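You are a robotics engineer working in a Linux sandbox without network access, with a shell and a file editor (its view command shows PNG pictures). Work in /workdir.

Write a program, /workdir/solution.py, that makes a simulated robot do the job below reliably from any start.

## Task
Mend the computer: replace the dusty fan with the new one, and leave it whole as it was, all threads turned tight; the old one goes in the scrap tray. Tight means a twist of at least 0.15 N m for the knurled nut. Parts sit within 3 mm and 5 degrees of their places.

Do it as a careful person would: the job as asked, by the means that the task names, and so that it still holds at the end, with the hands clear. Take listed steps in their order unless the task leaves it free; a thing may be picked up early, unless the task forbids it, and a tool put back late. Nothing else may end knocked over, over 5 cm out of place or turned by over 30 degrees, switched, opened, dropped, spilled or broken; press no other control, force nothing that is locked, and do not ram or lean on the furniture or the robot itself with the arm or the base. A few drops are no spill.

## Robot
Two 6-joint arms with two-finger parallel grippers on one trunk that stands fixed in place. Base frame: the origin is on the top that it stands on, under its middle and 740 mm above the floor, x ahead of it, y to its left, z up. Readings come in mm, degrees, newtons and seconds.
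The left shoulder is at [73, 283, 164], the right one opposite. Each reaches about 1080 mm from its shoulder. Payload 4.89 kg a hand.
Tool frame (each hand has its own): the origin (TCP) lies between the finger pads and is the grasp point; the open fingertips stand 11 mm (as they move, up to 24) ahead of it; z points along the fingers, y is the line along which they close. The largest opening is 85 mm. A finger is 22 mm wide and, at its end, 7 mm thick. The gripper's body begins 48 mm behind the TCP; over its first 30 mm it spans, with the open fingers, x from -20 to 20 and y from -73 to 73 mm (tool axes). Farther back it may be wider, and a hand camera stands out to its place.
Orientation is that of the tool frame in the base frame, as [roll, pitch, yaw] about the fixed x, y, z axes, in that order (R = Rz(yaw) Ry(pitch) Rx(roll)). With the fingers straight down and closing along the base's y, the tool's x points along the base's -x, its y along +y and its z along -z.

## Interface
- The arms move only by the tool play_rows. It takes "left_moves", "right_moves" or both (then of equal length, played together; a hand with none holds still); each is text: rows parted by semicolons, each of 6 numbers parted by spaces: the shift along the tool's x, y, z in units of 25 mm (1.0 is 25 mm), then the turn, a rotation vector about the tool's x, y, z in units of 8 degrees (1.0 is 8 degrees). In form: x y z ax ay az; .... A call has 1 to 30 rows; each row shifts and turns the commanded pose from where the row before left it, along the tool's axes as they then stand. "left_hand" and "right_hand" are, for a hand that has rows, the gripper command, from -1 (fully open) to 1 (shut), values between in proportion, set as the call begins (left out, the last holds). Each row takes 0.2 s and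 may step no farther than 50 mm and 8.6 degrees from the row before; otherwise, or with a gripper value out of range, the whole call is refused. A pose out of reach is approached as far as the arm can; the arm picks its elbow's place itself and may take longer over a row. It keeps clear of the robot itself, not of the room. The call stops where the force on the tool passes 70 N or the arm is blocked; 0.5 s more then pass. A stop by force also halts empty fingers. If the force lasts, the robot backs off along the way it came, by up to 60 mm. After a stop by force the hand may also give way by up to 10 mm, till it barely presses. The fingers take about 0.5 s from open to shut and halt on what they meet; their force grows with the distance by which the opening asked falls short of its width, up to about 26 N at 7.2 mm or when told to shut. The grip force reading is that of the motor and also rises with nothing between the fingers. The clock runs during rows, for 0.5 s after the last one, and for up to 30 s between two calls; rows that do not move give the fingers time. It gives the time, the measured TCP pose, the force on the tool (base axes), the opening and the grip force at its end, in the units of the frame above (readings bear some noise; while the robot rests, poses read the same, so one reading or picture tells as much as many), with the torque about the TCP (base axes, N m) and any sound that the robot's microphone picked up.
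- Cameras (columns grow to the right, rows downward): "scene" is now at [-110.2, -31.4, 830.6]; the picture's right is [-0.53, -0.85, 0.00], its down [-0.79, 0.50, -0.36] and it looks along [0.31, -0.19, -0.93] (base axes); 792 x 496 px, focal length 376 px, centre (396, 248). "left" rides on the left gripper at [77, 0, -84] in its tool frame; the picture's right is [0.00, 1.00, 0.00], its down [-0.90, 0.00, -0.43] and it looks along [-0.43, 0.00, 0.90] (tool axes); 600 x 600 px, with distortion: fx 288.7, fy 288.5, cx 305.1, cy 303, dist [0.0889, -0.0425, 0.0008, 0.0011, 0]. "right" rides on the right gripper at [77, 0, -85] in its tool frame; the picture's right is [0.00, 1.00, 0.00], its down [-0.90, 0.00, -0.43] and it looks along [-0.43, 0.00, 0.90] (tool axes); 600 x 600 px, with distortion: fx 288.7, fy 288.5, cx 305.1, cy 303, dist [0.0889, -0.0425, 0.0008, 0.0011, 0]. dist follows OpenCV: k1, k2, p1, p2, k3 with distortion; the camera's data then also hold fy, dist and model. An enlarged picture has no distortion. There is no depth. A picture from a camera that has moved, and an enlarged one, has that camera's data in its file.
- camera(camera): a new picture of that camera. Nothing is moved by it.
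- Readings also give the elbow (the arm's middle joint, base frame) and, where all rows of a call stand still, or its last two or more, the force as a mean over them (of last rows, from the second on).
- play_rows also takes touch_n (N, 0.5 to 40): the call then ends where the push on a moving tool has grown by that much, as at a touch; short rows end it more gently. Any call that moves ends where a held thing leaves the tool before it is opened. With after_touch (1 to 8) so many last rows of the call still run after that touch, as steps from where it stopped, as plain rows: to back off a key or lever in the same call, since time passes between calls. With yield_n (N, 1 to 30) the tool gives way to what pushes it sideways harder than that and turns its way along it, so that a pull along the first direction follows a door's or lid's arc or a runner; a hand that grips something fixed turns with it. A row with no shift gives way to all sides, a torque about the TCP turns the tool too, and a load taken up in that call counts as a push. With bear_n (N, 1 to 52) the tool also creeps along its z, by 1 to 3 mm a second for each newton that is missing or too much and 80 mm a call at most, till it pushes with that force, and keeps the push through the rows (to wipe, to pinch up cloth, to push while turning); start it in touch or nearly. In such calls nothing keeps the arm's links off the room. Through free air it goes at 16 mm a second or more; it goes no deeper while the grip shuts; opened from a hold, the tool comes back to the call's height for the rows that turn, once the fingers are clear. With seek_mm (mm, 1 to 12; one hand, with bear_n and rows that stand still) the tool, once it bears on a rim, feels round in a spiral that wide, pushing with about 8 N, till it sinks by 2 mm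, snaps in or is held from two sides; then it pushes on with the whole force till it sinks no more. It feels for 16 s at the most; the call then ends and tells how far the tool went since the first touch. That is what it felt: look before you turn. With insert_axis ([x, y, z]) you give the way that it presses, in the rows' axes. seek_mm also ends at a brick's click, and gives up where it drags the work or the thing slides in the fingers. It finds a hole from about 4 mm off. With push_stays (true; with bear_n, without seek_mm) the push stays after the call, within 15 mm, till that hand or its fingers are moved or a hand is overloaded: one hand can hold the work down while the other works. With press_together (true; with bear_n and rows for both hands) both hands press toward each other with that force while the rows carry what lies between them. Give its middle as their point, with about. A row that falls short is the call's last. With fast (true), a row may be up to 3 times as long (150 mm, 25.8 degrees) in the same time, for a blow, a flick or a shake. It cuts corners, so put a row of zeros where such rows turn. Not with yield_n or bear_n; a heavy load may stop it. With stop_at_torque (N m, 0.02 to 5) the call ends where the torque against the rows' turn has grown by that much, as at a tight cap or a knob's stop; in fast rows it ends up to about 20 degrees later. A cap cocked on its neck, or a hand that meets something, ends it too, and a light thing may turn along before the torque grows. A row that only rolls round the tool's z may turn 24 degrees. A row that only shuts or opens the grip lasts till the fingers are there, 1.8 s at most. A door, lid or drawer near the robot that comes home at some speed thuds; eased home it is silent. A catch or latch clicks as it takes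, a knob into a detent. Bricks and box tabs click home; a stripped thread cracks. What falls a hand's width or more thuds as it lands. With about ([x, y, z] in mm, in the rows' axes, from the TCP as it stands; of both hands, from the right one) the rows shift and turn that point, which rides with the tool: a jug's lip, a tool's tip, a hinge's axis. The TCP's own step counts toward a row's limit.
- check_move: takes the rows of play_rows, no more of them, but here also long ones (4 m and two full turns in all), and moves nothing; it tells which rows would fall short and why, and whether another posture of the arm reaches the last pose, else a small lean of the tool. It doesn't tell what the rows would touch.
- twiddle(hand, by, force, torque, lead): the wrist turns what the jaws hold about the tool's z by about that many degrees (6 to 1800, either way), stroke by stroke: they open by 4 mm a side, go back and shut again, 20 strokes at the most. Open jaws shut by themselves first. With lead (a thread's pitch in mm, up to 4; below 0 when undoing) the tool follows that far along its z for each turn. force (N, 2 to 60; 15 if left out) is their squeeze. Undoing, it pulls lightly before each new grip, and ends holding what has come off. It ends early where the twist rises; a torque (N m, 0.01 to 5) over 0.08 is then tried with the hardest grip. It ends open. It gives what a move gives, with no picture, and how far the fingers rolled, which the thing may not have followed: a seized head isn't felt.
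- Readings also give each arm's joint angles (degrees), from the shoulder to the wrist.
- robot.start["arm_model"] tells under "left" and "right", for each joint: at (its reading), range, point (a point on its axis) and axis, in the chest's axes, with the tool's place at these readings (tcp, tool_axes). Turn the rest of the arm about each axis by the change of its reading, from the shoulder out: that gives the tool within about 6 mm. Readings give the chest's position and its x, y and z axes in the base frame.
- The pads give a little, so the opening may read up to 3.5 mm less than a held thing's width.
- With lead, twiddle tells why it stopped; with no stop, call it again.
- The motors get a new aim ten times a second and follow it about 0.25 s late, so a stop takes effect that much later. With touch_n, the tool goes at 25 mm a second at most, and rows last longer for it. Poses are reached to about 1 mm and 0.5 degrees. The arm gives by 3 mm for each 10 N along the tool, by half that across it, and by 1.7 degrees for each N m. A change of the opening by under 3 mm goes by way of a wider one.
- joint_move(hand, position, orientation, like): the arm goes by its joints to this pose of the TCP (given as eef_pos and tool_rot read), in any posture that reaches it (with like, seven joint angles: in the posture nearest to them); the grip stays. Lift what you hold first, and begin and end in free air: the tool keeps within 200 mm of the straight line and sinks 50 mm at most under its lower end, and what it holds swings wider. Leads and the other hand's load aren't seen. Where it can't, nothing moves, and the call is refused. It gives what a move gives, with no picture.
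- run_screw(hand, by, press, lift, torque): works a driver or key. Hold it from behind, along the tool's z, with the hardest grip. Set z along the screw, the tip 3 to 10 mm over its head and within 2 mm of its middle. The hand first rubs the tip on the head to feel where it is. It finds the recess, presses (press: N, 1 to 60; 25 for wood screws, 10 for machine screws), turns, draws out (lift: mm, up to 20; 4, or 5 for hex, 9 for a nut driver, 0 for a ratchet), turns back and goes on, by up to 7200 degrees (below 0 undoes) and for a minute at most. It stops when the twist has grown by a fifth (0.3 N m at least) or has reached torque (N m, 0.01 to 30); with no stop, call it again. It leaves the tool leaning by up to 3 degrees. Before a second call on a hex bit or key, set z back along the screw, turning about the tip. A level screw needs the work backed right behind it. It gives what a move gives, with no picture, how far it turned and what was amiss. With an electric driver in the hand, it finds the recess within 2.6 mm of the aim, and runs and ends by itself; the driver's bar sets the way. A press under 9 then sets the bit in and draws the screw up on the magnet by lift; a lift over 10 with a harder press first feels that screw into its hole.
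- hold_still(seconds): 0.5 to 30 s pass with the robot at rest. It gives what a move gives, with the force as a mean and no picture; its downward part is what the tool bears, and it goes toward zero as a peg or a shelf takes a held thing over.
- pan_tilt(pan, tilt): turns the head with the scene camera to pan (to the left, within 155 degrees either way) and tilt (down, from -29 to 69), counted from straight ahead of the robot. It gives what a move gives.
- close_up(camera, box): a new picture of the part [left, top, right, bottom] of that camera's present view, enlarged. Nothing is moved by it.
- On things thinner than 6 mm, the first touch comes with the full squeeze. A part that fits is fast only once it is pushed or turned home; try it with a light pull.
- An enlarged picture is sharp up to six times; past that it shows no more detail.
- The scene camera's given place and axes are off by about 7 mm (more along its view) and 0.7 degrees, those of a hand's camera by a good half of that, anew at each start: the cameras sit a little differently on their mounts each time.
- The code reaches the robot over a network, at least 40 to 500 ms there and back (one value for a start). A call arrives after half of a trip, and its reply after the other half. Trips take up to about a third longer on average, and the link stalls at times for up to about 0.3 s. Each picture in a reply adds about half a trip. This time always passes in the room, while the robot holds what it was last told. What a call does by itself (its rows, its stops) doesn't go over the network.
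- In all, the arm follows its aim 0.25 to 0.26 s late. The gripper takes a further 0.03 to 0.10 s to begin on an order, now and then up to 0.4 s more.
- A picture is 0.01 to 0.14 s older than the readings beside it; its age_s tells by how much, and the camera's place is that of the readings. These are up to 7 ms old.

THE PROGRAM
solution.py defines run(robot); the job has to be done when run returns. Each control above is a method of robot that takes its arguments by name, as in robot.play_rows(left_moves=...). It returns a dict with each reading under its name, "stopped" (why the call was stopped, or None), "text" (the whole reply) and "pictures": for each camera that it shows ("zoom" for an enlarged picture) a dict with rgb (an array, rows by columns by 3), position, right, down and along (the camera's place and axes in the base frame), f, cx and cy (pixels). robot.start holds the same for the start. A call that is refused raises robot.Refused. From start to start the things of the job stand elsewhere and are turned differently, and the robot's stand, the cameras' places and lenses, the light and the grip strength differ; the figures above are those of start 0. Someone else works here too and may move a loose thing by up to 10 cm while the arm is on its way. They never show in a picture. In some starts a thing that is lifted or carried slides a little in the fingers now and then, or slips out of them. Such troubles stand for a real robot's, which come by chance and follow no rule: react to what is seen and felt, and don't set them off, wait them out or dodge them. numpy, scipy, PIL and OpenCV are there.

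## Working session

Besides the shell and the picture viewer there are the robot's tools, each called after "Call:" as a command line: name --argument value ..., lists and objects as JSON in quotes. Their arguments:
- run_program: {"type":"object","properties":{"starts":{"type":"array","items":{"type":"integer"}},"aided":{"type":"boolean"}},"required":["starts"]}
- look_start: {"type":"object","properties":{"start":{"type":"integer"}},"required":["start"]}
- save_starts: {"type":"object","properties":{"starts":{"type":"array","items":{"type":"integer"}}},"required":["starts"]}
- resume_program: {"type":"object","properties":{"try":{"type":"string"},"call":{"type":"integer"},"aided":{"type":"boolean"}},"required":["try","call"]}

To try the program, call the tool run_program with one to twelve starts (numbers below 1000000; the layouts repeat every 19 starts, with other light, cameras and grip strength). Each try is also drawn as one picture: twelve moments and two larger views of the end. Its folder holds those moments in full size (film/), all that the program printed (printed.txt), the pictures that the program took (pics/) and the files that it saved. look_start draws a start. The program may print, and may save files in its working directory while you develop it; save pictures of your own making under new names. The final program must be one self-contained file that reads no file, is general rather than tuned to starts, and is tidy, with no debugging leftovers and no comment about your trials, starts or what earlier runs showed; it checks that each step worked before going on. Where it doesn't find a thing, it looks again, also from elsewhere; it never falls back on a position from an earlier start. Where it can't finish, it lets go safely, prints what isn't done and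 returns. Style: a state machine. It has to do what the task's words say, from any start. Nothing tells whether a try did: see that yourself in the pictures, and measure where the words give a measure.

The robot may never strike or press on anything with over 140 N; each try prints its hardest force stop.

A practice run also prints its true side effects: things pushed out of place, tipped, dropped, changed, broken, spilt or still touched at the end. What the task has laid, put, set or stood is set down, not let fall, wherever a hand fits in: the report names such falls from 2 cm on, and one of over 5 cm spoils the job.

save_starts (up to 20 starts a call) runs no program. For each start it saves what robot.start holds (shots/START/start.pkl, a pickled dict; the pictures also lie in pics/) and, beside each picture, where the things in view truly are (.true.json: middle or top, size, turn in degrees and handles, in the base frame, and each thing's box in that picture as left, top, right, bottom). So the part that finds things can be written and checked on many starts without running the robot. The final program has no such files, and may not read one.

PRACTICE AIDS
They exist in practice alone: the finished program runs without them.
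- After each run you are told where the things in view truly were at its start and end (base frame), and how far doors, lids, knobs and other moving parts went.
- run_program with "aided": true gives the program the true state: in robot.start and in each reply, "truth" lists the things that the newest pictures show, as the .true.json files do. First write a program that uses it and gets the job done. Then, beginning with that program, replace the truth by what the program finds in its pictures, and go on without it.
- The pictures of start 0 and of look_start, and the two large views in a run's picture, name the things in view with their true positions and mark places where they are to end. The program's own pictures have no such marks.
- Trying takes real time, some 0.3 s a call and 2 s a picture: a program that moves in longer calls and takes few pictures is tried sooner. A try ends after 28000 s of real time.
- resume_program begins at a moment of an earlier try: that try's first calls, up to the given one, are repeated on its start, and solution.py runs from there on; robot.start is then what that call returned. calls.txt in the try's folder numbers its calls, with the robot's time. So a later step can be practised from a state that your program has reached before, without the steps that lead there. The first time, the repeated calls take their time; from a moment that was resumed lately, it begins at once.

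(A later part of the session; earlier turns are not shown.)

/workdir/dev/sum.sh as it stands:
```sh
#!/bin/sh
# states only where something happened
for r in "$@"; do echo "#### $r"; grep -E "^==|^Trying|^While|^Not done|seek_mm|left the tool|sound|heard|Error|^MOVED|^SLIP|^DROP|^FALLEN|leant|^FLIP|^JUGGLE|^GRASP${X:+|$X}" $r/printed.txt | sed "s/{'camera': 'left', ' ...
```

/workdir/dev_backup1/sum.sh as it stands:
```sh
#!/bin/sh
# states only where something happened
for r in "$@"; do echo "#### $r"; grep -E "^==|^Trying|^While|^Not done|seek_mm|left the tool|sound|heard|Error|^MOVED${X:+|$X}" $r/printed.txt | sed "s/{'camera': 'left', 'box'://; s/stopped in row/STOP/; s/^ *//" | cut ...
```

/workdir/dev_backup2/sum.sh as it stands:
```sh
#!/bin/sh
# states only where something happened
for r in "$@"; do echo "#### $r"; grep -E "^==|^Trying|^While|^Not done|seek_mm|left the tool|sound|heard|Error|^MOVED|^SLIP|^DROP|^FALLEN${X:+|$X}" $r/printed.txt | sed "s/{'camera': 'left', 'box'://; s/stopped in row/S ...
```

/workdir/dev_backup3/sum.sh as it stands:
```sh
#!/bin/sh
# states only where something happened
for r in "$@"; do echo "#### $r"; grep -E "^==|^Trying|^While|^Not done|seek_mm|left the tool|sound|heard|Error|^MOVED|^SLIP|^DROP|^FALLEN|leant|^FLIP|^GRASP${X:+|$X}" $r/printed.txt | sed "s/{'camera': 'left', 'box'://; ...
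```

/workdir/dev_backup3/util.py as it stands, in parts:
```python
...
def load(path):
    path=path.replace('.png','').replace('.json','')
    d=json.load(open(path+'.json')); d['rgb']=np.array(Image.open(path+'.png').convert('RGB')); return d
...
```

Call:
run_program --starts '[102,104,108,111]' --aided true

```text
start 102: the program ran to its end; ended at 1446 s after 777 calls; force stops 0; side effects: none; picture: runs/033_start102/film.png
truly, at the start (base frame, mm): fan middle [240.0, -27.0, 18.0], turned -9.0 degrees; air duct middle [196.0, 132.0, 46.0], turned -90.0 degrees; knurled nut middle [196.0, 100.0, 60.0], turned -90.0 degrees; dusty fan middle [196.0, 160.0, 43.0], turned -90.0 degrees; scrap tray top [194.0, -225.0, 4.0], turned -91.0 degrees; computer leaflet middle [556.0, 515.0, 133.0], turned -90.0 degrees; vice screw bar middle [790.0, 125.0, 106.0], turned to 0.0 degrees (shut 0.0, open 200.0); vice jaw middle [790.0, 199.0, 130.0], slid to -0.0 (shut 0.0, open 80.0); red patch lead middle [320.0, 530.0, 2.0]
truly, at the end (base frame, mm): fan middle [240.0, -27.0, 18.0], turned -9.0 degrees; air duct middle [167.0, 148.0, 45.0], turned -92.0 degrees; knurled nut middle [409.0, 118.0, 7.0], turned -69.0 degrees; dusty fan middle [195.0, 162.0, 43.0], turned -91.0 degrees; scrap tray top [194.0, -225.0, 4.0], turned -91.0 degrees; repair board middle [249.0, 70.0, 5.0], turned -90.0 degrees; class computer middle [212.0, 131.0, 37.0], turned -91.0 degrees; vice screw bar middle [790.0, 125.0, 106.0], turned to 0.0 degrees (shut 0.0, open 200.0); vice jaw middle [790.0, 199.0, 130.0], slid to -0.0 (shut 0.0, open 80.0); computer leaflet middle [556.0, 515.0, 133.0], turned -90.0 degrees; scrap tray middle [194.0, -225.0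, 13.0], turned -91.0 degrees; red patch lead middle [320.0, 530.0, 2.0]
truly, parts that move: vice screw bar turns from 0 (shut) to 200 (open) degrees: 0 at the start, 0 to 0 on the way, 0 at the end; vice jaw slides from 0 (shut) to 80 (open) mm: -0 at the start, -0 to -0 on the way, -0 at the end

start 104: the program ran to its end; ended at 1448 s after 752 calls; force stops 0; side effects: none; picture: runs/033_start104/film.png
truly, at the start (base frame, mm): fan middle [246.0, -76.0, 18.0], turned 154.0 degrees; air duct middle [246.0, 132.0, 46.0], turned -90.0 degrees; knurled nut middle [246.0, 100.0, 60.0], turned -90.0 degrees; dusty fan middle [246.0, 160.0, 43.0], turned -90.0 degrees; scrap tray top [266.0, -231.0, 4.0], turned -90.0 degrees; computer leaflet middle [606.0, 515.0, 133.0], turned -90.0 degrees; balance pan middle [920.0, 622.0, 153.0], turned 0.0 degrees; vice jaw middle [840.0, 200.0, 130.0], slid to -0.0 (shut 0.0, open 80.0); lab balance tare button middle [980.0, 501.0, 121.0], slid to -0.0 (shut 0.0, open 2.0); red patch lead middle [370.0, 530.0, 2.0]; lab balance side door middle [1021.0, 620.0, 252.0], slid to 0.0 (shut 0.0, open 108.0); scrap tray middle [266.0, -231.0, 13.0], turned -90.0 degrees; repair board middle [299.0, 70.0, 5.0], turned -90.0 degrees; yellow patch lead middle [370.0, 594.0, 2.0]; vice screw bar middle [840.0, 125.0, 106.0], turned to 0.0 degrees (shut 0.0, open 200.0)
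truly, at the end (base frame, mm): fan middle [246.0, -75.0, 18.0], turned 154.0 degrees; air duct middle [244.0, 138.0, 46.0], turned -90.0 degrees; knurled nut middle [492.0, 136.0, 7.0], turned 30.0 degrees; dusty fan middle [245.0, 165.0, 43.0], turned -90.0 degrees; scrap tray top [266.0, -231.0, 4.0], turned -90.0 degrees; repair board middle [299.0, 71.0, 5.0], turned -90.0 degrees; class computer middle [263.0, 134.0, 37.0], turned -91.0 degrees; vice screw bar middle [840.0, 125.0, 106.0], turned to 0.0 degrees (shut 0.0, open 200.0); vice jaw middle [840.0, 200.0, 130.0], slid to -0.0 (shut 0.0, open 80.0); computer leaflet middle [606.0, 515.0, 133.0], turned -90.0 degrees; scrap tray middle [266.0, -231.0, 13.0], turned -90.0 degrees
truly, parts that move: vice jaw slides from 0 (shut) to 80 (open) mm: -0 at the start, -0 to -0 on the way, -0 at the end; lab balance tare button slides from 0 (shut) to 2 (open) mm: -0 at the start, -0 to -0 on the way, -0 at the end; lab balance side door slides from 0 (shut) to 108 (open) mm: 0 at the start, 0 to 0 on the way, 0 at the end; vice screw bar turns from 0 (shut) to 200 (open) degrees: 0 at the start, 0 to 0 on the way, 0 at the end

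start 108: the program crashed; ended at 504 s after 276 calls; force stops 0; side effects: pc nut is still touched; picture: runs/033_start108/film.png
truly, at the start (base frame, mm): fan middle [113.0, -72.0, 18.0], turned 62.0 degrees; air duct middle [146.0, 132.0, 46.0], turned -90.0 degrees; knurled nut middle [146.0, 100.0, 60.0], turned -90.0 degrees; dusty fan middle [146.0, 160.0, 43.0], turned -90.0 degrees; scrap tray top [134.0, -227.0, 4.0], turned -97.0 degrees; computer leaflet middle [500.0, 514.0, 133.0], turned -91.0 degrees; vice screw bar middle [740.0, 125.0, 106.0], turned to 0.0 degrees (shut 0.0, open 200.0); balance pan middle [820.0, 621.0, 153.0], turned 0.0 degrees; vice jaw middle [740.0, 199.0, 130.0], slid to -0.0 (shut 0.0, open 80.0); red patch lead middle [270.0, 530.0, 2.0]; yellow patch lead middle [270.0, 594.0, 2.0]; lab balance tare button middle [880.0, 501.0, 121.0], slid to -0.0 (shut 0.0, open 2.0)
truly, at the end (base frame, mm): fan middle [113.0, -72.0, 18.0], turned 62.0 degrees; air duct middle [144.0, 134.0, 46.0], turned -93.0 degrees; knurled nut middle [163.0, 148.0, 64.0], turned 76.0 degrees; dusty fan middle [145.0, 161.0, 43.0], turned -92.0 degrees; scrap tray top [134.0, -227.0, 4.0], turned -97.0 degrees; class computer middle [162.0, 131.0, 37.0], turned -92.0 degrees; repair board middle [199.0, 70.0, 5.0], turned -90.0 degrees; scrap tray middle [134.0, -227.0, 13.0], turned -97.0 degrees; red patch lead middle [270.0, 530.0, 2.0]
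truly, parts that move: vice screw bar turns from 0 (shut) to 200 (open) degrees: 0 at the start, 0 to 0 on the way, 0 at the end; vice jaw slides from 0 (shut) to 80 (open) mm: -0 at the start, -0 to -0 on the way, -0 at the end; lab balance tare button slides from 0 (shut) to 2 (open) mm: -0 at the start, -0 to -0 on the way, -0 at the end
29 
      #224 close_up {'camera': 'left', 'box': [194, 174, 414, 394]}
FALLEN nut [380.  120.8   6.9] yaw -0.7 tilt 1.8 0.90 | true ([380.0, 121.0, 7.0], 75.0, 0) [  8.  235.9 -45.9] 11s
      #225 t=480 rows12  -> [144.3, 135.3, 148.3] [-179.9, 0.0, 32.2] F[-0.6, 0.0, -0.4] Tz0.03 gap 42.4 j6 -101 
      #226 close_up {'camera': 'left', 'box': [105, 0, 565, 460]}
    see computer ok: [143.9 134.1  53.1] yaw -91.7 tilt 0.0 share 0.91 n 358 | true [162.0, 131.0, 37.0] -92.0 tilt 0
GRASP nut tilt 2 turn 49 gap 42 held pitch -0 hand tilt 2 at [ 0.  0. 14.] room 6.6 4s
      #227 t=488 rows11 {'left_hand': 0.0117647058823529} -> [380.2, 120.4, 69.2] [-179.7, -1.9, 48.6] F[0.2, -0.5, 0.4] Tz0.02 gap 42.4 j6 -105 
      #228 t=490 rows6 {'touch_n': 3} -> [379.2, 120.9, 41.2] [-179.7, -1.9, 48.6] F[0.1, -0.8, -0.1] Tz-0.02 gap 42.4 j6 -105 
      #229 close_up {'camera': 'left', 'box': [191, 230, 414, 453]}
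    see nut ok: [380.2 121.2  14.5] yaw -0.7 tilt 1.8 share 0.99 n 77 | true [380.0, 121.0, 7.0] 75.0 tilt 0
      #230 t=492 rows7 {'touch_n': 3} -> [379.9, 120.5, 27.7] [-179.8, -1.9, 48.6] F[-0.5, 0.1, 0.2] Tz0.01 gap 42.4 j6 -105 
      #231 close_up {'camera': 'left', 'box': [176, 233, 423, 481]}
    see nut ok: [380.3 121.   14.7] yaw -0.7 tilt 1.8 share 0.94 n 78 | true [380.0, 121.0, 7.0] 75.0 tilt 0
      #232 t=494 rows3 {'left_hand': 1.0} -> [379.8, 120.5, 27.6] [-179.8, -1.9, 48.6] F[0.2, 0.2, -0.1] Tz-0.02 gap 24.9 j6 -105 
      #233 t=496 rows5 {'touch_n': 12} -> [379.0, 120.9, 42.0] [-179.8, -1.9, 48.6] F[0.0, 0.1, -0.3] Tz-0.01 gap 24.9 j6 -105 
      #234 t=501 rows19  -> [161.6, 147.3, 87.8] [-180.0, -0.2, 48.6] F[0.5, 0.1, 0.2] Tz0.00 gap 24.9 j6 -89 
DROP nut at [-13.9  17.6  21.8]
      #235 t=502 rows3 {'left_hand': 0.17882352941176471} -> [161.7, 147.3, 87.7] [-180.0, -0.2, 48.6] F[0.5, -0.4, 1.2] Tz-0.02 gap 34.4 j6 -89 
      #236 t=504 rows3 {'left_hand': 1.0} -> [161.7, 147.3, 87.7] [-180.0, -0.2, 48.6] F[0.6, 0.1, -0.1] Tz-0.02 gap 24.8 j6 -89 
Traceback (most recent call last):
  File "solution.py", line 1742, in run
    job.work()
    ~~~~~~~~^^
  File "solution.py", line 1570, in work
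    while state is not State.DONE and failures[state] < TRIES:
                                      ~~~~~~~~^^^^^^^
KeyError: None

start 111: the program ran to its end; ended at 1369 s after 685 calls; force stops 0; side effects: none; picture: runs/033_start111/film.png
truly, at the start (base frame, mm): fan middle [156.0, -7.0, 18.0], turned 144.0 degrees; air duct middle [196.0, 132.0, 46.0], turned -90.0 degrees; knurled nut middle [196.0, 100.0, 60.0], turned -90.0 degrees; dusty fan middle [196.0, 160.0, 43.0], turned -90.0 degrees; scrap tray top [192.0, -232.0, 4.0], turned -93.0 degrees; computer leaflet middle [556.0, 515.0, 133.0], turned -90.0 degrees; balance pan middle [870.0, 621.0, 153.0], turned 0.0 degrees; lab balance tare button middle [930.0, 501.0, 121.0], slid to -0.0 (shut 0.0, open 2.0); vice screw bar middle [790.0, 125.0, 106.0], turned to 0.0 degrees (shut 0.0, open 200.0); vice jaw middle [790.0, 199.0, 130.0], slid to -0.0 (shut 0.0, open 80.0); lab balance side door middle [972.0, 620.0, 252.0], slid to 0.0 (shut 0.0, open 108.0); red patch lead middle [320.0, 530.0, 2.0]; yellow patch lead middle [320.0, 594.0, 2.0]; black patch lead middle [320.0, 658.0, 2.0]
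truly, at the end (base frame, mm): fan middle [156.0, -7.0, 18.0], turned 144.0 degrees; air duct middle [195.0, 136.0, 46.0], turned -89.0 degrees; knurled nut middle [428.0, 133.0, 7.0], turned 70.0 degrees; dusty fan middle [195.0, 162.0, 43.0], turned -90.0 degrees; scrap tray top [192.0, -232.0, 4.0], turned -93.0 degrees; repair board middle [249.0, 70.0, 5.0], turned -90.0 degrees; class computer middle [213.0, 132.0, 37.0], turned -90.0 degrees; vice screw bar middle [790.0, 125.0, 106.0], turned to 0.0 degrees (shut 0.0, open 200.0); vice jaw middle [790.0, 199.0, 130.0], slid to -0.0 (shut 0.0, open 80.0); computer leaflet middle [556.0, 515.0, 133.0], turned -90.0 degrees; red patch lead middle [320.0, 530.0, 2.0]; scrap tray middle [192.0, -232.0, 13.0], turned -93.0 degrees
truly, parts that move: lab balance tare button slides from 0 (shut) to 2 (open) mm: -0 at the start, -0 to -0 on the way, -0 at the end; vice screw bar turns from 0 (shut) to 200 (open) degrees: 0 at the start, 0 to 0 on the way, 0 at the end; vice jaw slides from 0 (shut) to 80 (open) mm: -0 at the start, -0 to -0 on the way, -0 at the end; lab balance side door slides from 0 (shut) to 108 (open) mm: 0 at the start, 0 to 0 on the way, 0 at the end
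```

```bash
cd /workdir; W=150 N=80 dev/sum.sh runs/033_start102 runs/033_start104
```

```text
#### runs/033_start102
STOW_NUT: JUGGLE ok nut after -1
STOW_NUT: DROP nut at [102.9 -15.9   1.9]
STOW_NUT: FALLEN nut [176.1   6.7  17.8] yaw -55.3 tilt 178.6 1.00 | true ([176.0, 7.0, 17.0], -148.0, 180) [127.9 -15.2 -36.8] 13s
STOW_NUT: GRASP nut tilt 179 turn -18 gap 42 held pitch 119 hand tilt 60 at [ 13.4  -4.4 -23.1] room 7.5 4s
STOW_NUT: JUGGLE ok nut after 0
STOW_NUT: FALLEN nut [405.8 116.1  13.3] yaw 60.0 tilt 94.6 0.88 | true ([406.0, 116.0, 13.0], -127.0, 90) [ 12.6 211.8 -40.6] 13s
STOW_NUT: GRASP nut tilt 95 turn 147 gap 42 held pitch 95 hand tilt 0 at [-13.    8.4  -5.3] room 6.7 4s
STOW_NUT: FALLEN nut [399.4 124.5   8.1] yaw 0.0 tilt 2.2 0.97 | true ([399.0, 124.0, 7.0], -88.0, 0) [  5.  204.8 -47.2] 10s
STOW_NUT: GRASP nut tilt 2 turn 80 gap 42 held pitch 0 hand tilt 2 at [ 0.  0. 14.] room 6.3 6s
STOW_NUT: DROP nut at [ 6.8 73.4  6.6]
STOW_NUT: FALLEN nut [269.5 127.9  35.7] yaw -3.1 tilt 34.8 0.90 | true ([269.0, 128.0, 35.0], -75.0, 38) [  4.5  75.1 -19.2] 11s
STOW_NUT: GRASP nut tilt 35 turn 70 gap 42 held pitch -35 hand tilt 0 at [ -3.9 -11.1  12.9] room 2.4 6s
STOW_NUT: JUGGLE ok nut after 0
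STOW_NUT: DROP nut at [27.9 33.4 28.4]
STOW_NUT: FALLEN nut [230.2 107.   34.1] yaw 7.2 tilt 58.4 0.81 | true ([230.0, 107.0, 33.0], -89.0, 61) [ 26.1  36.  -21. ] 11s
STOW_NUT: GRASP nut tilt 58 turn 355 gap 42 held pitch -58 hand tilt 0 at [-13.7   1.2  11.5] room 5.5 6s
STOW_NUT: JUGGLE ok nut after 0
STOW_NUT: FALLEN nut [403.1 119.6   7.8] yaw 0.2 tilt 2.7 0.92 | true ([403.0, 120.0, 7.0], -79.0, 0) [  9. 209. -47.] 11s
STOW_NUT: GRASP nut tilt 3 turn 303 gap 42 held pitch -0 hand tilt 3 at [ 0.  0. 14.] room 5.8 5s
STOW_NUT: DROP nut at [-19.4  34.9  20.7]
STOW_NUT: FALLEN nut [229.6 153.3  33.6] yaw -14.6 tilt 57.1 0.86 | true ([230.0, 153.0, 33.0], -79.0, 61) [-19.8  35.  -21. ] 12s
STOW_NUT: GRASP nut tilt 57 turn 0 gap 42 held pitch 56 hand tilt 0 at [-12.3  -6.3  11.6] room 2.1 5s
STOW_NUT: JUGGLE ok nut after 0
STOW_NUT: FALLEN nut [401.9 116.5   7.8] yaw -0.4 tilt 1.8 0.94 | true ([402.0, 117.0, 7.0], -87.0, 0) [ 12.  207.7 -46.9] 12s
STOW_NUT: GRASP nut tilt 2 turn 111 gap 42 held pitch -0 hand tilt 2 at [-0.  0. 14.] room 6.6 4s
STOW_NUT: DROP nut at [ 8.5 -5.4 33.1]
STOW_NUT: FALLEN nut [112.5 127.    7.8] yaw 0.0 tilt 179.3 0.95 | true ([113.0, 127.0, 7.0], -94.0, 180) [  9.3 -81.3 -47.2] 12s
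STOW_NUT: GRASP nut tilt 179 turn 176 gap 42 held pitch 121 hand tilt 60 at [-13.5   0.9 -23.5] room 3.7 5s
STOW_NUT: JUGGLE ok nut after 0
STOW_NUT: FALLEN nut [407.3 119.5  13.7] yaw 53.2 tilt 94.2 0.89 | true ([407.0, 120.0, 13.0], -131.0, 90) [  8.8 212.9 -40.8] 14s
STOW_NUT: GRASP nut tilt 94 turn -42 gap 42 held pitch 64 hand tilt 30 at [10.6 -9.4  2.9] room 2.7 5s
STOW_NUT: FALLEN nut [409.7 117.2   7.7] yaw 0.0 tilt 0.4 0.93 | true ([410.0, 117.0, 7.0], -168.0, 0) [ 11.7 215.9 -47. ] 11s
STOW_NUT: GRASP nut tilt 0 turn 212 gap 42 held pitch 0 hand tilt 0 at [ 0.  0. 14.] room 6.6 5s
STOW_NUT: DROP nut at [52.3 -8.3 32.1]
STOW_NUT: FALLEN nut [171.9  66.6  35.3] yaw 12.5 tilt 138.1 0.90 | true ([172.0, 67.0, 34.0], 116.0, 138) [ 67.8 -20.7 -19.8] 11s
STOW_NUT: GRASP nut tilt 138 turn 106 gap 42 held pitch 153 hand tilt 15 at [ -4.2  15.1 -19.3] room 2.2 7s
STOW_NUT: JUGGLE ok nut after 0
STOW_NUT: FALLEN nut [416.4 111.1   7.7] yaw 0.2 tilt 178.6 0.99 | true ([417.0, 111.0, 7.0], 156.0, 180) [ 17.3 223.4 -47. ] 11s
STOW_NUT: GRASP nut tilt 179 turn 117 gap 42 held pitch 121 hand tilt 60 at [ -5.8  12.2 -23.8] room 3.3 4s
STOW_NUT: FALLEN nut [418.2 123.5  14.2] yaw 22.5 tilt 94.9 0.87 | true ([418.0, 123.0, 13.0], -160.0, 90) [  5.7 223.8 -41.4] 13s
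STOW_NUT: GRASP nut tilt 95 turn 115 gap 42 held pitch 50 hand tilt 45 at [-5.1 11.2  6.4] room 2.1 5s
STOW_NUT: FALLEN nut [406.4 119.9   7.3] yaw -0.1 tilt 0.9 0.94 | true ([407.0, 120.0, 7.0], 150.0, 0) [  8.6 213.  -47.3] 10s
STOW_NUT: GRASP nut tilt 1 turn 32 gap 42 held pitch 0 hand tilt 1 at [-0.  0. 14.] room 6.3 5s
STOW_NUT: DROP nut at [64.4 10.1 30.4]
STOW_NUT: FALLEN nut [202.2  54.8  35.1] yaw 19.7 tilt 141.7 0.93 | true ([202.0, 55.0, 34.0], -157.0, 140) [ 79.2   9.4 -20.2] 11s
STOW_NUT: GRASP nut tilt 142 turn 445 gap 42 held pitch 101 hand tilt 48 at [ -2.7  25.5 -13.8] room 2.1 7s
STOW_NUT: Trying to put the nut aside: the fingers have missed the nut.
STOW_NUT: FALLEN nut [194.6  58.4  35. ] yaw -26.5 tilt 142.5 0.90 | true ([195.0, 58.0, 34.0], 168.0, 140) [ 76.2   2.4 -20. ] 10s
STOW_NUT: GRASP nut tilt 143 turn 417 gap 42 held pitch 101 hand tilt 48 at [  8.   18.1 -21.2] room 3.0 6s
STOW_NUT: JUGGLE ok nut after 1
STOW_NUT: FALLEN nut [407.1 130.6   7.5] yaw -0.4 tilt 1.3 0.92 | true ([407.0, 131.0, 7.0], -152.0, 0) [ -2.6 212.9 -47. ] 11s
STOW_NUT: GRASP nut tilt 1 turn 7 gap 42 held pitch 0 hand tilt 1 at [ 0.  0. 14.] room 6.4 4s
STOW_NUT: DROP nut at [46.3 66.4 10.2]
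STOW_NUT: FALLEN nut [252.9  86.5  33.2] yaw 2.4 tilt 49.2 0.94 | true ([253.0, 87.0, 32.0], -146.0, 53) [ 45.7  60.  -22.1] 9s
STOW_NUT: GRASP nut tilt 49 turn 177 gap 42 held pitch -19 hand tilt 30 at [ 5.7 -0.2 12.2] room 3.1 5s
STOW_NUT: JUGGLE ok nut after 0
#### runs/033_start104
STOW_NUT: JUGGLE ok nut after -1
STOW_NUT: DROP nut at [14.  98.7  2.4]
STOW_NUT: FALLEN nut [349.4 118.9  18.8] yaw -4.3 tilt 33.5 0.91 | true ([350.0, 119.0, 20.0], 149.0, 34) [ 13.3 104.8 -32.2] 12s
STOW_NUT: GRASP nut tilt 34 turn 180 gap 42 held pitch 19 hand tilt 15 at [ 0.2 -0.  14.2] room 13.8 9s
STOW_NUT: JUGGLE ok nut after 0
STOW_NUT: DROP nut at [91.8 -3.2 16.4]
STOW_NUT: FALLEN nut [239.3  61.6  31.1] yaw -11.1 tilt 48.5 0.92 | true ([239.0, 61.0, 32.0], 150.0, 53) [ 72.7  -5.4 -20.4] 12s
STOW_NUT: GRASP nut tilt 48 turn 0 gap 42 held pitch -0 hand tilt 35 at [-14.   -5.3  13.2] room 4.4 6s
STOW_NUT: Trying to put the nut aside: the fingers find no room beside the nut.
STOW_NUT: FALLEN nut [239.4  61.6  30.8] yaw -8.1 tilt 47.8 0.89 | true ([239.0, 61.0, 32.0], 150.0, 52) [ 72.5  -5.3 -20.7] 10s
STOW_NUT: GRASP nut tilt 48 turn 0 gap 42 held pitch -33 hand tilt 0 at [-12.2 -13.7   7.2] room 2.8 7s
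STOW_NUT: Trying to put the nut aside: the nut is not where it was put.
STOW_NUT: FALLEN nut [494.3 152.7  11.5] yaw 79.5 tilt 89.2 0.83 | true ([494.0, 153.0, 13.0], 87.0, 90) [-22.2 248.6 -39.3] 11s
STOW_NUT: GRASP nut tilt 89 turn 172 gap 42 held pitch 89 hand tilt 0 at [-15.4   2.1  -3.8] room 6.6 4s
STOW_NUT: JUGGLE ok nut after 2
STOW_NUT: FALLEN nut [480.8 133.8   5.4] yaw 0.1 tilt 3.6 0.90 | true ([481.0, 134.0, 7.0], 69.0, 0) [ -2.8 235.9 -45.7] 11s
STOW_NUT: GRASP nut tilt 4 turn 78 gap 42 held pitch -0 hand tilt 4 at [ 0.  0. 14.] room 5.3 5s
STOW_NUT: DROP nut at [49.4 30.9 28.3]
STOW_NUT: FALLEN nut [300.1  83.9  27.4] yaw 0.2 tilt 178.5 0.90 | true ([300.0, 84.0, 28.0], 116.0, 180) [ 49.   55.4 -24.6] 12s
STOW_NUT: GRASP nut tilt 179 turn 182 gap 42 held pitch 136 hand tilt 45 at [ -6.6  -0.3 -30.6] room 4.3 4s
STOW_NUT: JUGGLE ok nut after 0
STOW_NUT: FALLEN nut [494.4 109.8   5.8] yaw 1.4 tilt 1.3 0.91 | true ([494.0, 110.0, 7.0], -14.0, 0) [ 20.9 249.3 -45.2] 11s
STOW_NUT: GRASP nut tilt 1 turn 234 gap 42 held pitch 0 hand tilt 1 at [ 0.  0. 14.] room 6.1 4s
STOW_NUT: DROP nut at [45.2 67.4 15.3]
STOW_NUT: FALLEN nut [301.9  84.6  20.6] yaw 68.8 tilt 88.2 0.73 | true ([298.0, 87.0, 34.0], -91.0, 90) [ 46.2  53.4 -18.4] 10s
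STOW_NUT: GRASP nut tilt 88 turn 173 gap 42 held pitch -88 hand tilt 0 at [19.2 -2.3  2.6] room -2.2 4s
STOW_NUT: Trying to put the nut aside: the fingers find no room beside the nut.
STOW_NUT: FALLEN nut [298.3  87.4  33.2] yaw -93.5 tilt 90.5 0.87 | true ([298.0, 87.0, 34.0], -91.0, 90) [ 46.   53.3 -18.4] 13s
STOW_NUT: GRASP nut tilt 91 turn 336 gap 32 held pitch 46 hand tilt 52 at [25.  -3.1  7.2] room 3.6 5s
STOW_NUT: Trying to put the nut aside: the fingers have missed the nut.
STOW_NUT: FALLEN nut [305.2  98.9  31.9] yaw 4.5 tilt 61.1 0.93 | true ([305.0, 99.0, 33.0], -35.0, 65) [ 33.9  60.4 -19.5] 13s
STOW_NUT: GRASP nut tilt 61 turn 177 gap 42 held pitch -31 hand tilt 30 at [ 8.6 -0.4 10.3] room 2.1 5s
STOW_NUT: JUGGLE ok nut after 2
STOW_NUT: DROP nut at [93.7 75.9  2.5]
STOW_NUT: FALLEN nut [322.7  33.6  21.7] yaw 1.1 tilt 88.3 0.79 | true ([323.0, 34.0, 23.0], 179.0, 90) [101.9  80.1 -29.4] 12s
STOW_NUT: GRASP nut tilt 88 turn 99 gap 42 held pitch 28 hand tilt 60 at [-1.3  8.4 10.8] room 6.8 4s
STOW_NUT: JUGGLE ok nut after 0
STOW_NUT: DROP nut at [ -0.4 104.4   1.4]
STOW_NUT: FALLEN nut [377.4 124.2  16. ] yaw 0.0 tilt 178.5 0.99 | true ([378.0, 124.0, 17.0], 77.0, 180) [ 10.8 133.6 -35.2] 9s
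STOW_NUT: GRASP nut tilt 179 turn 34 gap 42 held pitch 119 hand tilt 60 at [ 11.9   7.7 -23.1] room 13.1 4s
STOW_NUT: JUGGLE ok nut after 0
STOW_NUT: FALLEN nut [491.5 139.2  11.9] yaw 54.4 tilt 88.1 0.81 | true ([491.0, 139.0, 13.0], 57.0, 90) [ -5.2 246.4 -39.4] 11s
STOW_NUT: GRASP nut tilt 88 turn 159 gap 42 held pitch 88 hand tilt 0 at [-14.5   5.6  -3.5] room 7.1 5s
STOW_NUT: FALLEN nut [483.8 141.4   6. ] yaw 3.9 tilt 2.5 0.89 | true ([484.0, 141.0, 7.0], 16.0, 0) [ -7.5 239.  -45.6] 10s
STOW_NUT: GRASP nut tilt 3 turn 65 gap 42 held pitch -0 hand tilt 3 at [-0.  0. 14.] room 5.4 5s
STOW_NUT: DROP nut at [ 59.5 100.9   1.5]
STOW_NUT: FALLEN nut [356.3  68.   22.5] yaw 76.8 tilt 91.0 0.88 | true ([356.0, 68.0, 23.0], 76.0, 90) [ 67.1 112.2 -29.5] 12s
STOW_NUT: GRASP nut tilt 91 turn 159 gap 42 held pitch 46 hand tilt 45 at [-10.9   4.1   7.2] room 12.1 4s
STOW_NUT: JUGGLE ok nut after 0
STOW_NUT: FALLEN nut [488.9 134.    6. ] yaw -2.6 tilt 4.0 0.90 | true ([489.0, 134.0, 7.0], 42.0, 0) [ -0.5 244.5 -45.5] 12s
STOW_NUT: GRASP nut tilt 4 turn 43 gap 42 held pitch -0 hand tilt 4 at [ 0.  0. 14.] room 5.8 5s
STOW_NUT: DROP nut at [-20.1  87.8   1.8]
STOW_NUT: FALLEN nut [326.2 154.4  34.9] yaw 0.1 tilt 39.7 0.96 | true ([326.0, 154.0, 36.0], 38.0, 42) [-18.2  81.1 -16.4] 10s
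STOW_NUT: GRASP nut tilt 40 turn -1 gap 42 held pitch -0 hand tilt 40 at [ 2.6 -0.  17.1] room 4.7 10s
STOW_NUT: JUGGLE ok nut after 0
```

```bash
cd /workdir; W=150 N=80 dev/sum.sh runs/033_start108 runs/033_start111
```

```text
#### runs/033_start108
STOW_NUT: JUGGLE ok nut after -1
STOW_NUT: DROP nut at [  3.5 -13.2  29.8]
STOW_NUT: FALLEN nut [131.4 130.3  59.9] yaw 1.5 tilt 0.8 0.97 | true ([132.0, 130.0, 60.0], 144.0, 0) [  4.2 -12.7   7.3] 12s
STOW_NUT: GRASP nut tilt 1 turn 159 gap 42 held pitch 0 hand tilt 1 at [ 0. -0. 14.] room 5.8 5s
STOW_NUT: JUGGLE ok nut after 0
STOW_NUT: DROP nut at [-1.4 16.9 26.7]
STOW_NUT: FALLEN nut [161.6 135.5  60. ] yaw -0.0 tilt 1.0 0.97 | true ([162.0, 135.0, 60.0], 141.0, 0) [-1.3 17.1  7.2] 11s
STOW_NUT: GRASP nut tilt 1 turn 405 gap 42 held pitch -0 hand tilt 1 at [-0. -0. 14.] room 5.7 4s
STOW_NUT: JUGGLE ok nut after 0
STOW_NUT: DROP nut at [54.4 59.9 19.9]
STOW_NUT: FALLEN nut [184.2  84.7  34.8] yaw 168.4 tilt 125.3 0.86 | true ([184.0, 84.0, 35.0], 28.0, 125) [ 49.3  40.7 -17.9] 12s
STOW_NUT: GRASP nut tilt 125 turn 202 gap 42 held pitch -98 hand tilt 31 at [ 18.1  -0.  -14.4] room 5.2 6s
STOW_NUT: JUGGLE ok nut after 0
STOW_NUT: FALLEN nut [380.  120.8   6.9] yaw -0.7 tilt 1.8 0.90 | true ([380.0, 121.0, 7.0], 75.0, 0) [  8.  235.9 -45.9] 11s
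STOW_NUT: GRASP nut tilt 2 turn 49 gap 42 held pitch -0 hand tilt 2 at [ 0.  0. 14.] room 6.6 4s
STOW_NUT: DROP nut at [-13.9  17.6  21.8]
STOW_NUT: KeyError: None
#### runs/033_start111
STOW_NUT: JUGGLE ok nut after -1
STOW_NUT: DROP nut at [-4.5 52.8 21.7]
STOW_NUT: FALLEN nut [247.9 136.1  33.3] yaw -1.6 tilt 0.3 0.97 | true ([248.0, 136.0, 33.0], 86.0, 0) [ -4.3  53.2 -20.1] 12s
STOW_NUT: GRASP nut tilt 0 turn 182 gap 42 held pitch 0 hand tilt 0 at [ 0.  0. 14.] room 5.2 5s
STOW_NUT: JUGGLE ok nut after 0
STOW_NUT: DROP nut at [ 8.1 68.   7. ]
STOW_NUT: FALLEN nut [261.1 126.5  34.3] yaw 1.6 tilt 25.1 0.91 | true ([261.0, 126.0, 34.0], 75.0, 30) [  5.8  66.5 -19.1] 11s
STOW_NUT: GRASP nut tilt 25 turn 90 gap 42 held pitch -25 hand tilt 0 at [ 0.1 -8.9 15. ] room 2.5 6s
STOW_NUT: JUGGLE ok nut after 0
STOW_NUT: DROP nut at [45.4 94.8  2.1]
STOW_NUT: FALLEN nut [296.8  86.   23.1] yaw 79.2 tilt 88.7 0.84 | true ([296.0, 86.0, 23.0], 89.0, 90) [ 45.2 102.1 -30.1] 10s
STOW_NUT: GRASP nut tilt 89 turn 351 gap 42 held pitch -89 hand tilt 0 at [-15.2   2.3   2.4] room 17.6 4s
STOW_NUT: JUGGLE ok nut after 0
STOW_NUT: FALLEN nut [418.5 134.6   7.1] yaw 0.0 tilt 1.7 0.93 | true ([418.0, 135.0, 7.0], 72.0, 0) [ -5.6 223.4 -46.2] 12s
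STOW_NUT: GRASP nut tilt 2 turn 193 gap 42 held pitch 0 hand tilt 2 at [ 0. -0. 14.] room 6.7 4s
STOW_NUT: DROP nut at [69.4 77.1  2. ]
STOW_NUT: FALLEN nut [269.3  61.9  40.4] yaw 1.2 tilt 1.0 0.96 | true ([269.0, 62.0, 40.0], 71.0, 0) [ 69.7  75.3 -13. ] 11s
STOW_NUT: GRASP nut tilt 1 turn 107 gap 42 held pitch -0 hand tilt 1 at [-0.  0. 14.] room 5.6 3s
STOW_NUT: #298 t=678 rows14  -> [413.8, 124.3, 61.3] [180.0, 0.0, 107.8] F[0.2, -0.2, 0.8] Tz-0.02 gap 0.0 j6 -49 ['STOP 14 (left hand): the held thing left the
STOW_NUT: FALLEN nut [352.8  99.6  17.3] yaw -0.0 tilt 1.3 0.98 | true ([353.0, 100.0, 17.0], 65.0, 0) [ 30.  158.8 -36.3] 12s
STOW_NUT: GRASP nut tilt 1 turn 50 gap 42 held pitch -0 hand tilt 1 at [ 0.  0. 14.] room 17.0 4s
STOW_NUT: JUGGLE ok nut after 1
STOW_NUT: DROP nut at [-20.6  76.6   4.1]
STOW_NUT: FALLEN nut [272.4 150.9  32.8] yaw -1.3 tilt 5.8 0.93 | true ([272.0, 151.0, 33.0], 70.0, 6) [-19.6  76.8 -20.5] 12s
STOW_NUT: GRASP nut tilt 6 turn 172 gap 42 held pitch 0 hand tilt 6 at [-5.9  0.8 14. ] room 4.6 7s
STOW_NUT: JUGGLE ok nut after 0
STOW_NUT: DROP nut at [46.3 28.9 30. ]
STOW_NUT: FALLEN nut [250.5  85.8  28. ] yaw 0.1 tilt 179.1 0.91 | true ([250.0, 86.0, 28.0], 91.0, 180) [ 45.6  56.5 -25.1] 11s
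STOW_NUT: GRASP nut tilt 179 turn 194 gap 42 held pitch 136 hand tilt 45 at [-10.7  -2.9 -30.8] room 4.1 4s
STOW_NUT: #415 t=964 rows30  -> [245.9, 87.8, 85.8] [171.4, -42.3, -0.5] F[-0.6, -0.4, -0.9] Tz0.03 gap 0.1 j6 -134 ['STOP 8 (left hand): the held thing left th
STOW_NUT: FALLEN nut [248.9  85.   28.4] yaw -0.2 tilt 178.6 0.93 | true ([249.0, 85.0, 28.0], 91.0, 180) [ 46.8  55.1 -25.3] 11s
STOW_NUT: GRASP nut tilt 179 turn 12 gap 42 held pitch 119 hand tilt 60 at [ 11.    2.3 -26.9] room 2.5 3s
STOW_NUT: JUGGLE ok nut after 1
STOW_NUT: FALLEN nut [427.8 132.   13.1] yaw 59.5 tilt 87.6 0.82 | true ([428.0, 132.0, 13.0], 78.0, 90) [  0.8 233.3 -40. ] 11s
STOW_NUT: GRASP nut tilt 88 turn 173 gap 42 held pitch 88 hand tilt 0 at [-15.4   2.   -3.3] room 7.7 3s
STOW_NUT: FALLEN nut [418.9 135.    7.3] yaw 0.0 tilt 1.5 0.94 | true ([419.0, 135.0, 7.0], 59.0, 0) [ -1.8 223.8 -46.2] 11s
STOW_NUT: GRASP nut tilt 2 turn 160 gap 42 held pitch 0 hand tilt 2 at [-0.  0. 14.] room 6.9 4s
STOW_NUT: Trying to put the nut aside: the fingers have missed the nut.
STOW_NUT: FALLEN nut [415.6  67.8   7.4] yaw 2.1 tilt 2.7 0.95 | true ([415.0, 68.0, 7.0], 69.0, 0) [ 65.2 220.4 -46.2] 12s
STOW_NUT: GRASP nut tilt 3 turn 95 gap 42 held pitch -0 hand tilt 3 at [ 0.  0. 14.] room 5.9 5s
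STOW_NUT: JUGGLE ok nut after -1
STOW_NUT: DROP nut at [39.1 51.6 22.4]
STOW_NUT: FALLEN nut [246.4  95.7  28.1] yaw -0.3 tilt 1.4 0.96 | true ([246.0, 96.0, 28.0], 69.0, 0) [ 38.5  51.2 -25.2] 11s
STOW_NUT: GRASP nut tilt 1 turn 0 gap 42 held pitch -0 hand tilt 1 at [-0.  -0.3 14. ] room 5.7 5s
STOW_NUT: JUGGLE ok nut after 0
```

```bash
cd /workdir; python3 - <<'E'
import glob,pickle,re
last=None
for f in sorted(glob.glob('runs/033_start102/fallen_*0_nut.pkl')):
    d=pickle.load(open(f,'rb')); t=d['truth']['air duct']; c=d['truth']['class computer']
    print(f[-20:],t['centre'],t['yaw'],t['tilt'],c['centre'],c['yaw'])
E
grep -n "see computer" runs/033_start102/printed.txt | tail -8 | cut -c1-150; grep -n -A22 "GRASP nut tilt 142" runs/033_start102/printed.txt | cut -c1-220
```

```text
/fallen_1170_nut.pkl [195.0, 134.0, 46.0] -91.0 0 [212.0, 131.0, 37.0] -91.0
/fallen_1450_nut.pkl [195.0, 134.0, 46.0] -91.0 0 [212.0, 131.0, 37.0] -91.0
/fallen_1760_nut.pkl [195.0, 134.0, 46.0] -91.0 0 [212.0, 131.0, 37.0] -91.0
/fallen_2100_nut.pkl [195.0, 134.0, 46.0] -91.0 0 [212.0, 131.0, 37.0] -91.0
/fallen_2590_nut.pkl [194.0, 134.0, 46.0] -91.0 0 [212.0, 131.0, 37.0] -91.0
/fallen_2830_nut.pkl [192.0, 135.0, 56.0] -91.0 14 [212.0, 131.0, 37.0] -91.0
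/fallen_3090_nut.pkl [172.0, 139.0, 47.0] -87.0 38 [212.0, 131.0, 37.0] -91.0
/fallen_3330_nut.pkl [172.0, 139.0, 47.0] -86.0 39 [212.0, 131.0, 37.0] -91.0
/fallen_3590_nut.pkl [172.0, 139.0, 47.0] -86.0 37 [212.0, 131.0, 37.0] -91.0
/fallen_3830_nut.pkl [172.0, 139.0, 47.0] -86.0 36 [212.0, 131.0, 37.0] -91.0
/fallen_4070_nut.pkl [172.0, 139.0, 47.0] -86.0 36 [212.0, 131.0, 37.0] -91.0
/fallen_4400_nut.pkl [167.0, 148.0, 45.0] -92.0 42 [212.0, 131.0, 37.0] -91.0
/fallen_4640_nut.pkl [167.0, 148.0, 45.0] -92.0 42 [212.0, 131.0, 37.0] -91.0
/fallen_4900_nut.pkl [167.0, 148.0, 45.0] -92.0 42 [212.0, 131.0, 37.0] -91.0
/fallen_5140_nut.pkl [167.0, 148.0, 45.0] -92.0 42 [212.0, 131.0, 37.0] -91.0
/fallen_5390_nut.pkl [167.0, 148.0, 45.0] -92.0 42 [212.0, 131.0, 37.0] -91.0
/fallen_5610_nut.pkl [167.0, 148.0, 45.0] -92.0 42 [212.0, 131.0, 37.0] -91.0
/fallen_5880_nut.pkl [167.0, 148.0, 45.0] -92.0 42 [212.0, 131.0, 37.0] -91.0
/fallen_6230_nut.pkl [167.0, 148.0, 45.0] -92.0 42 [212.0, 131.0, 37.0] -91.0
558:    see computer ok: [194.1 134.1  54. ] yaw -91.5 tilt 0.0 share 0.98 n 337 | true [212.0, 131.0, 37.0] -91.0 tilt 0
586:    see computer ok: [194.4 134.3  54.4] yaw -91.4 tilt 0.0 share 0.90 n 376 | true [212.0, 131.0, 37.0] -91.0 tilt 0
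615:    see computer ok: [194.3 134.1  54.4] yaw -91.5 tilt 0.0 share 0.90 n 373 | true [212.0, 131.0, 37.0] -91.0 tilt 0
642:    see computer ok: [194.6 134.4  54.2] yaw -91.4 tilt 0.0 share 0.89 n 357 | true [212.0, 131.0, 37.0] -91.0 tilt 0
676:    see computer ok: [194.5 134.2  54. ] yaw -91.4 tilt 0.0 share 0.92 n 336 | true [212.0, 131.0, 37.0] -91.0 tilt 0
703:    see computer ok: [194.1 134.3  54. ] yaw -91.6 tilt 0.0 share 0.88 n 367 | true [212.0, 131.0, 37.0] -91.0 tilt 0
734:    see computer ok: [194.2 134.3  54.1] yaw -91.5 tilt 0.0 share 0.90 n 362 | true [212.0, 131.0, 37.0] -91.0 tilt 0
778:    see computer ok: [194.2 134.2  53.8] yaw -91.6 tilt 0.0 share 0.92 n 333 | true [212.0, 131.0, 37.0] -91.0 tilt 0
677:GRASP nut tilt 142 turn 445 gap 42 held pitch 101 hand tilt 48 at [ -2.7  25.5 -13.8] room 2.1 7s
678-      #542 t=1235 rows30 {'left_hand': 0.0117647058823529} -> [218.7, 29.8, 109.0] [-155.1, -42.1, 97.0] F[0.0, 0.0, -0.9] Tz0.01 gap 42.1 j6 -24 
679-      #543 t=1236 rows1 {'left_hand': 0.0117647058823529} -> [218.8, 29.7, 109.0] [-155.2, -42.1, 97.1] F[-0.4, 0.3, 0.2] Tz-0.02 gap 42.1 j6 -24 
680-      #544 t=1238 rows9 {'touch_n': 3} -> [218.9, 29.9, 66.4] [-155.2, -42.2, 97.1] F[0.2, 0.0, 0.2] Tz-0.01 gap 42.1 j6 -24 
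681-      #545 t=1240 rows2  -> [218.0, 31.0, 66.8] [-155.2, -42.1, 97.1] F[-1.1, 0.3, 0.8] Tz0.02 gap 42.1 j6 -24 
682-      #546 t=1242 rows8 {'touch_n': 3} -> [210.3, 39.3, 55.1] [-155.2, -42.1, 97.1] F[0.9, 0.2, -0.6] Tz0.00 gap 42.1 j6 -24 
683-      #547 t=1243 rows2  -> [210.4, 39.3, 55.2] [-155.2, -42.1, 97.1] F[-0.3, -0.3, 0.8] Tz0.00 gap 42.1 j6 -24 
684-      #548 t=1244 rows2  -> [210.5, 40.2, 55.1] [-155.2, -42.1, 97.1] F[0.1, -0.2, -0.6] Tz-0.01 gap 42.1 j6 -24 
685-      #549 t=1245 rows3 {'left_hand': 1.0} -> [212.1, 38.6, 58.1] [-155.3, -42.1, 97.2] F[3.5, -2.6, 8.0] Tz0.02 gap 0.1 j6 -24 
686-Trying to put the nut aside: the fingers have missed the nut.
687-      #550 t=1247 rows3 {'left_hand': 0.7152941176470589} -> [212.3, 38.5, 58.3] [-155.2, -42.1, 97.1] F[0.7, 0.1, -1.0] Tz-0.01 gap 11.9 j6 -24 
688-      #551 t=1249 rows6  -> [210.7, 40.3, 110.4] [-155.2, -42.1, 97.1] F[-0.5, -0.7, 0.1] Tz-0.01 gap 11.9 j6 -24 
689-      #552 t=1250 rows3 {'left_hand': -1.0} -> [210.8, 40.3, 110.3] [-155.2, -42.1, 97.1] F[0.3, 0.4, 0.0] Tz0.03 gap 85.2 j6 -24 
690-== STOW_NUT after call 552 t=1250
691-      #553 t=1253 rows11  -> [197.5, 95.1, 226.7] [-180.0, 0.3, 97.0] F[0.6, 0.0, -0.2] Tz0.01 gap 85.2 j6 -38 
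692-      #554 close_up {'camera': 'left', 'box': [197, 177, 413, 393]}
693-      #555 t=1257 rows14  -> [158.5, 44.6, 227.0] [180.0, -0.2, -173.0] F[-0.2, -0.1, 0.4] Tz-0.02 gap 85.2 j6 62 
694-      #556 close_up {'camera': 'left', 'box': [198, 178, 414, 393]}
695-      #557 t=1261 rows14  -> [208.6, 5.3, 225.6] [179.9, -0.2, -82.8] F[0.5, 0.5, -0.4] Tz0.01 gap 85.2 j6 150 
696-      #558 close_up {'camera': 'left', 'box': [198, 180, 414, 396]}
697-      #559 t=1268 rows30  -> [242.2, 48.5, 226.1] [-179.9, 0.4, 46.8] F[0.4, -0.1, 0.7] Tz0.02 gap 85.2 j6 -88 
698-      #560 t=1270 rows6  -> [247.2, 55.3, 226.5] [179.7, 0.2, 7.2] F[-0.5, 0.3, 0.3] Tz-0.01 gap 85.2 j6 -129 
699-      #561 close_up {'camera': 'left', 'box': [196, 178, 411, 393]}
```

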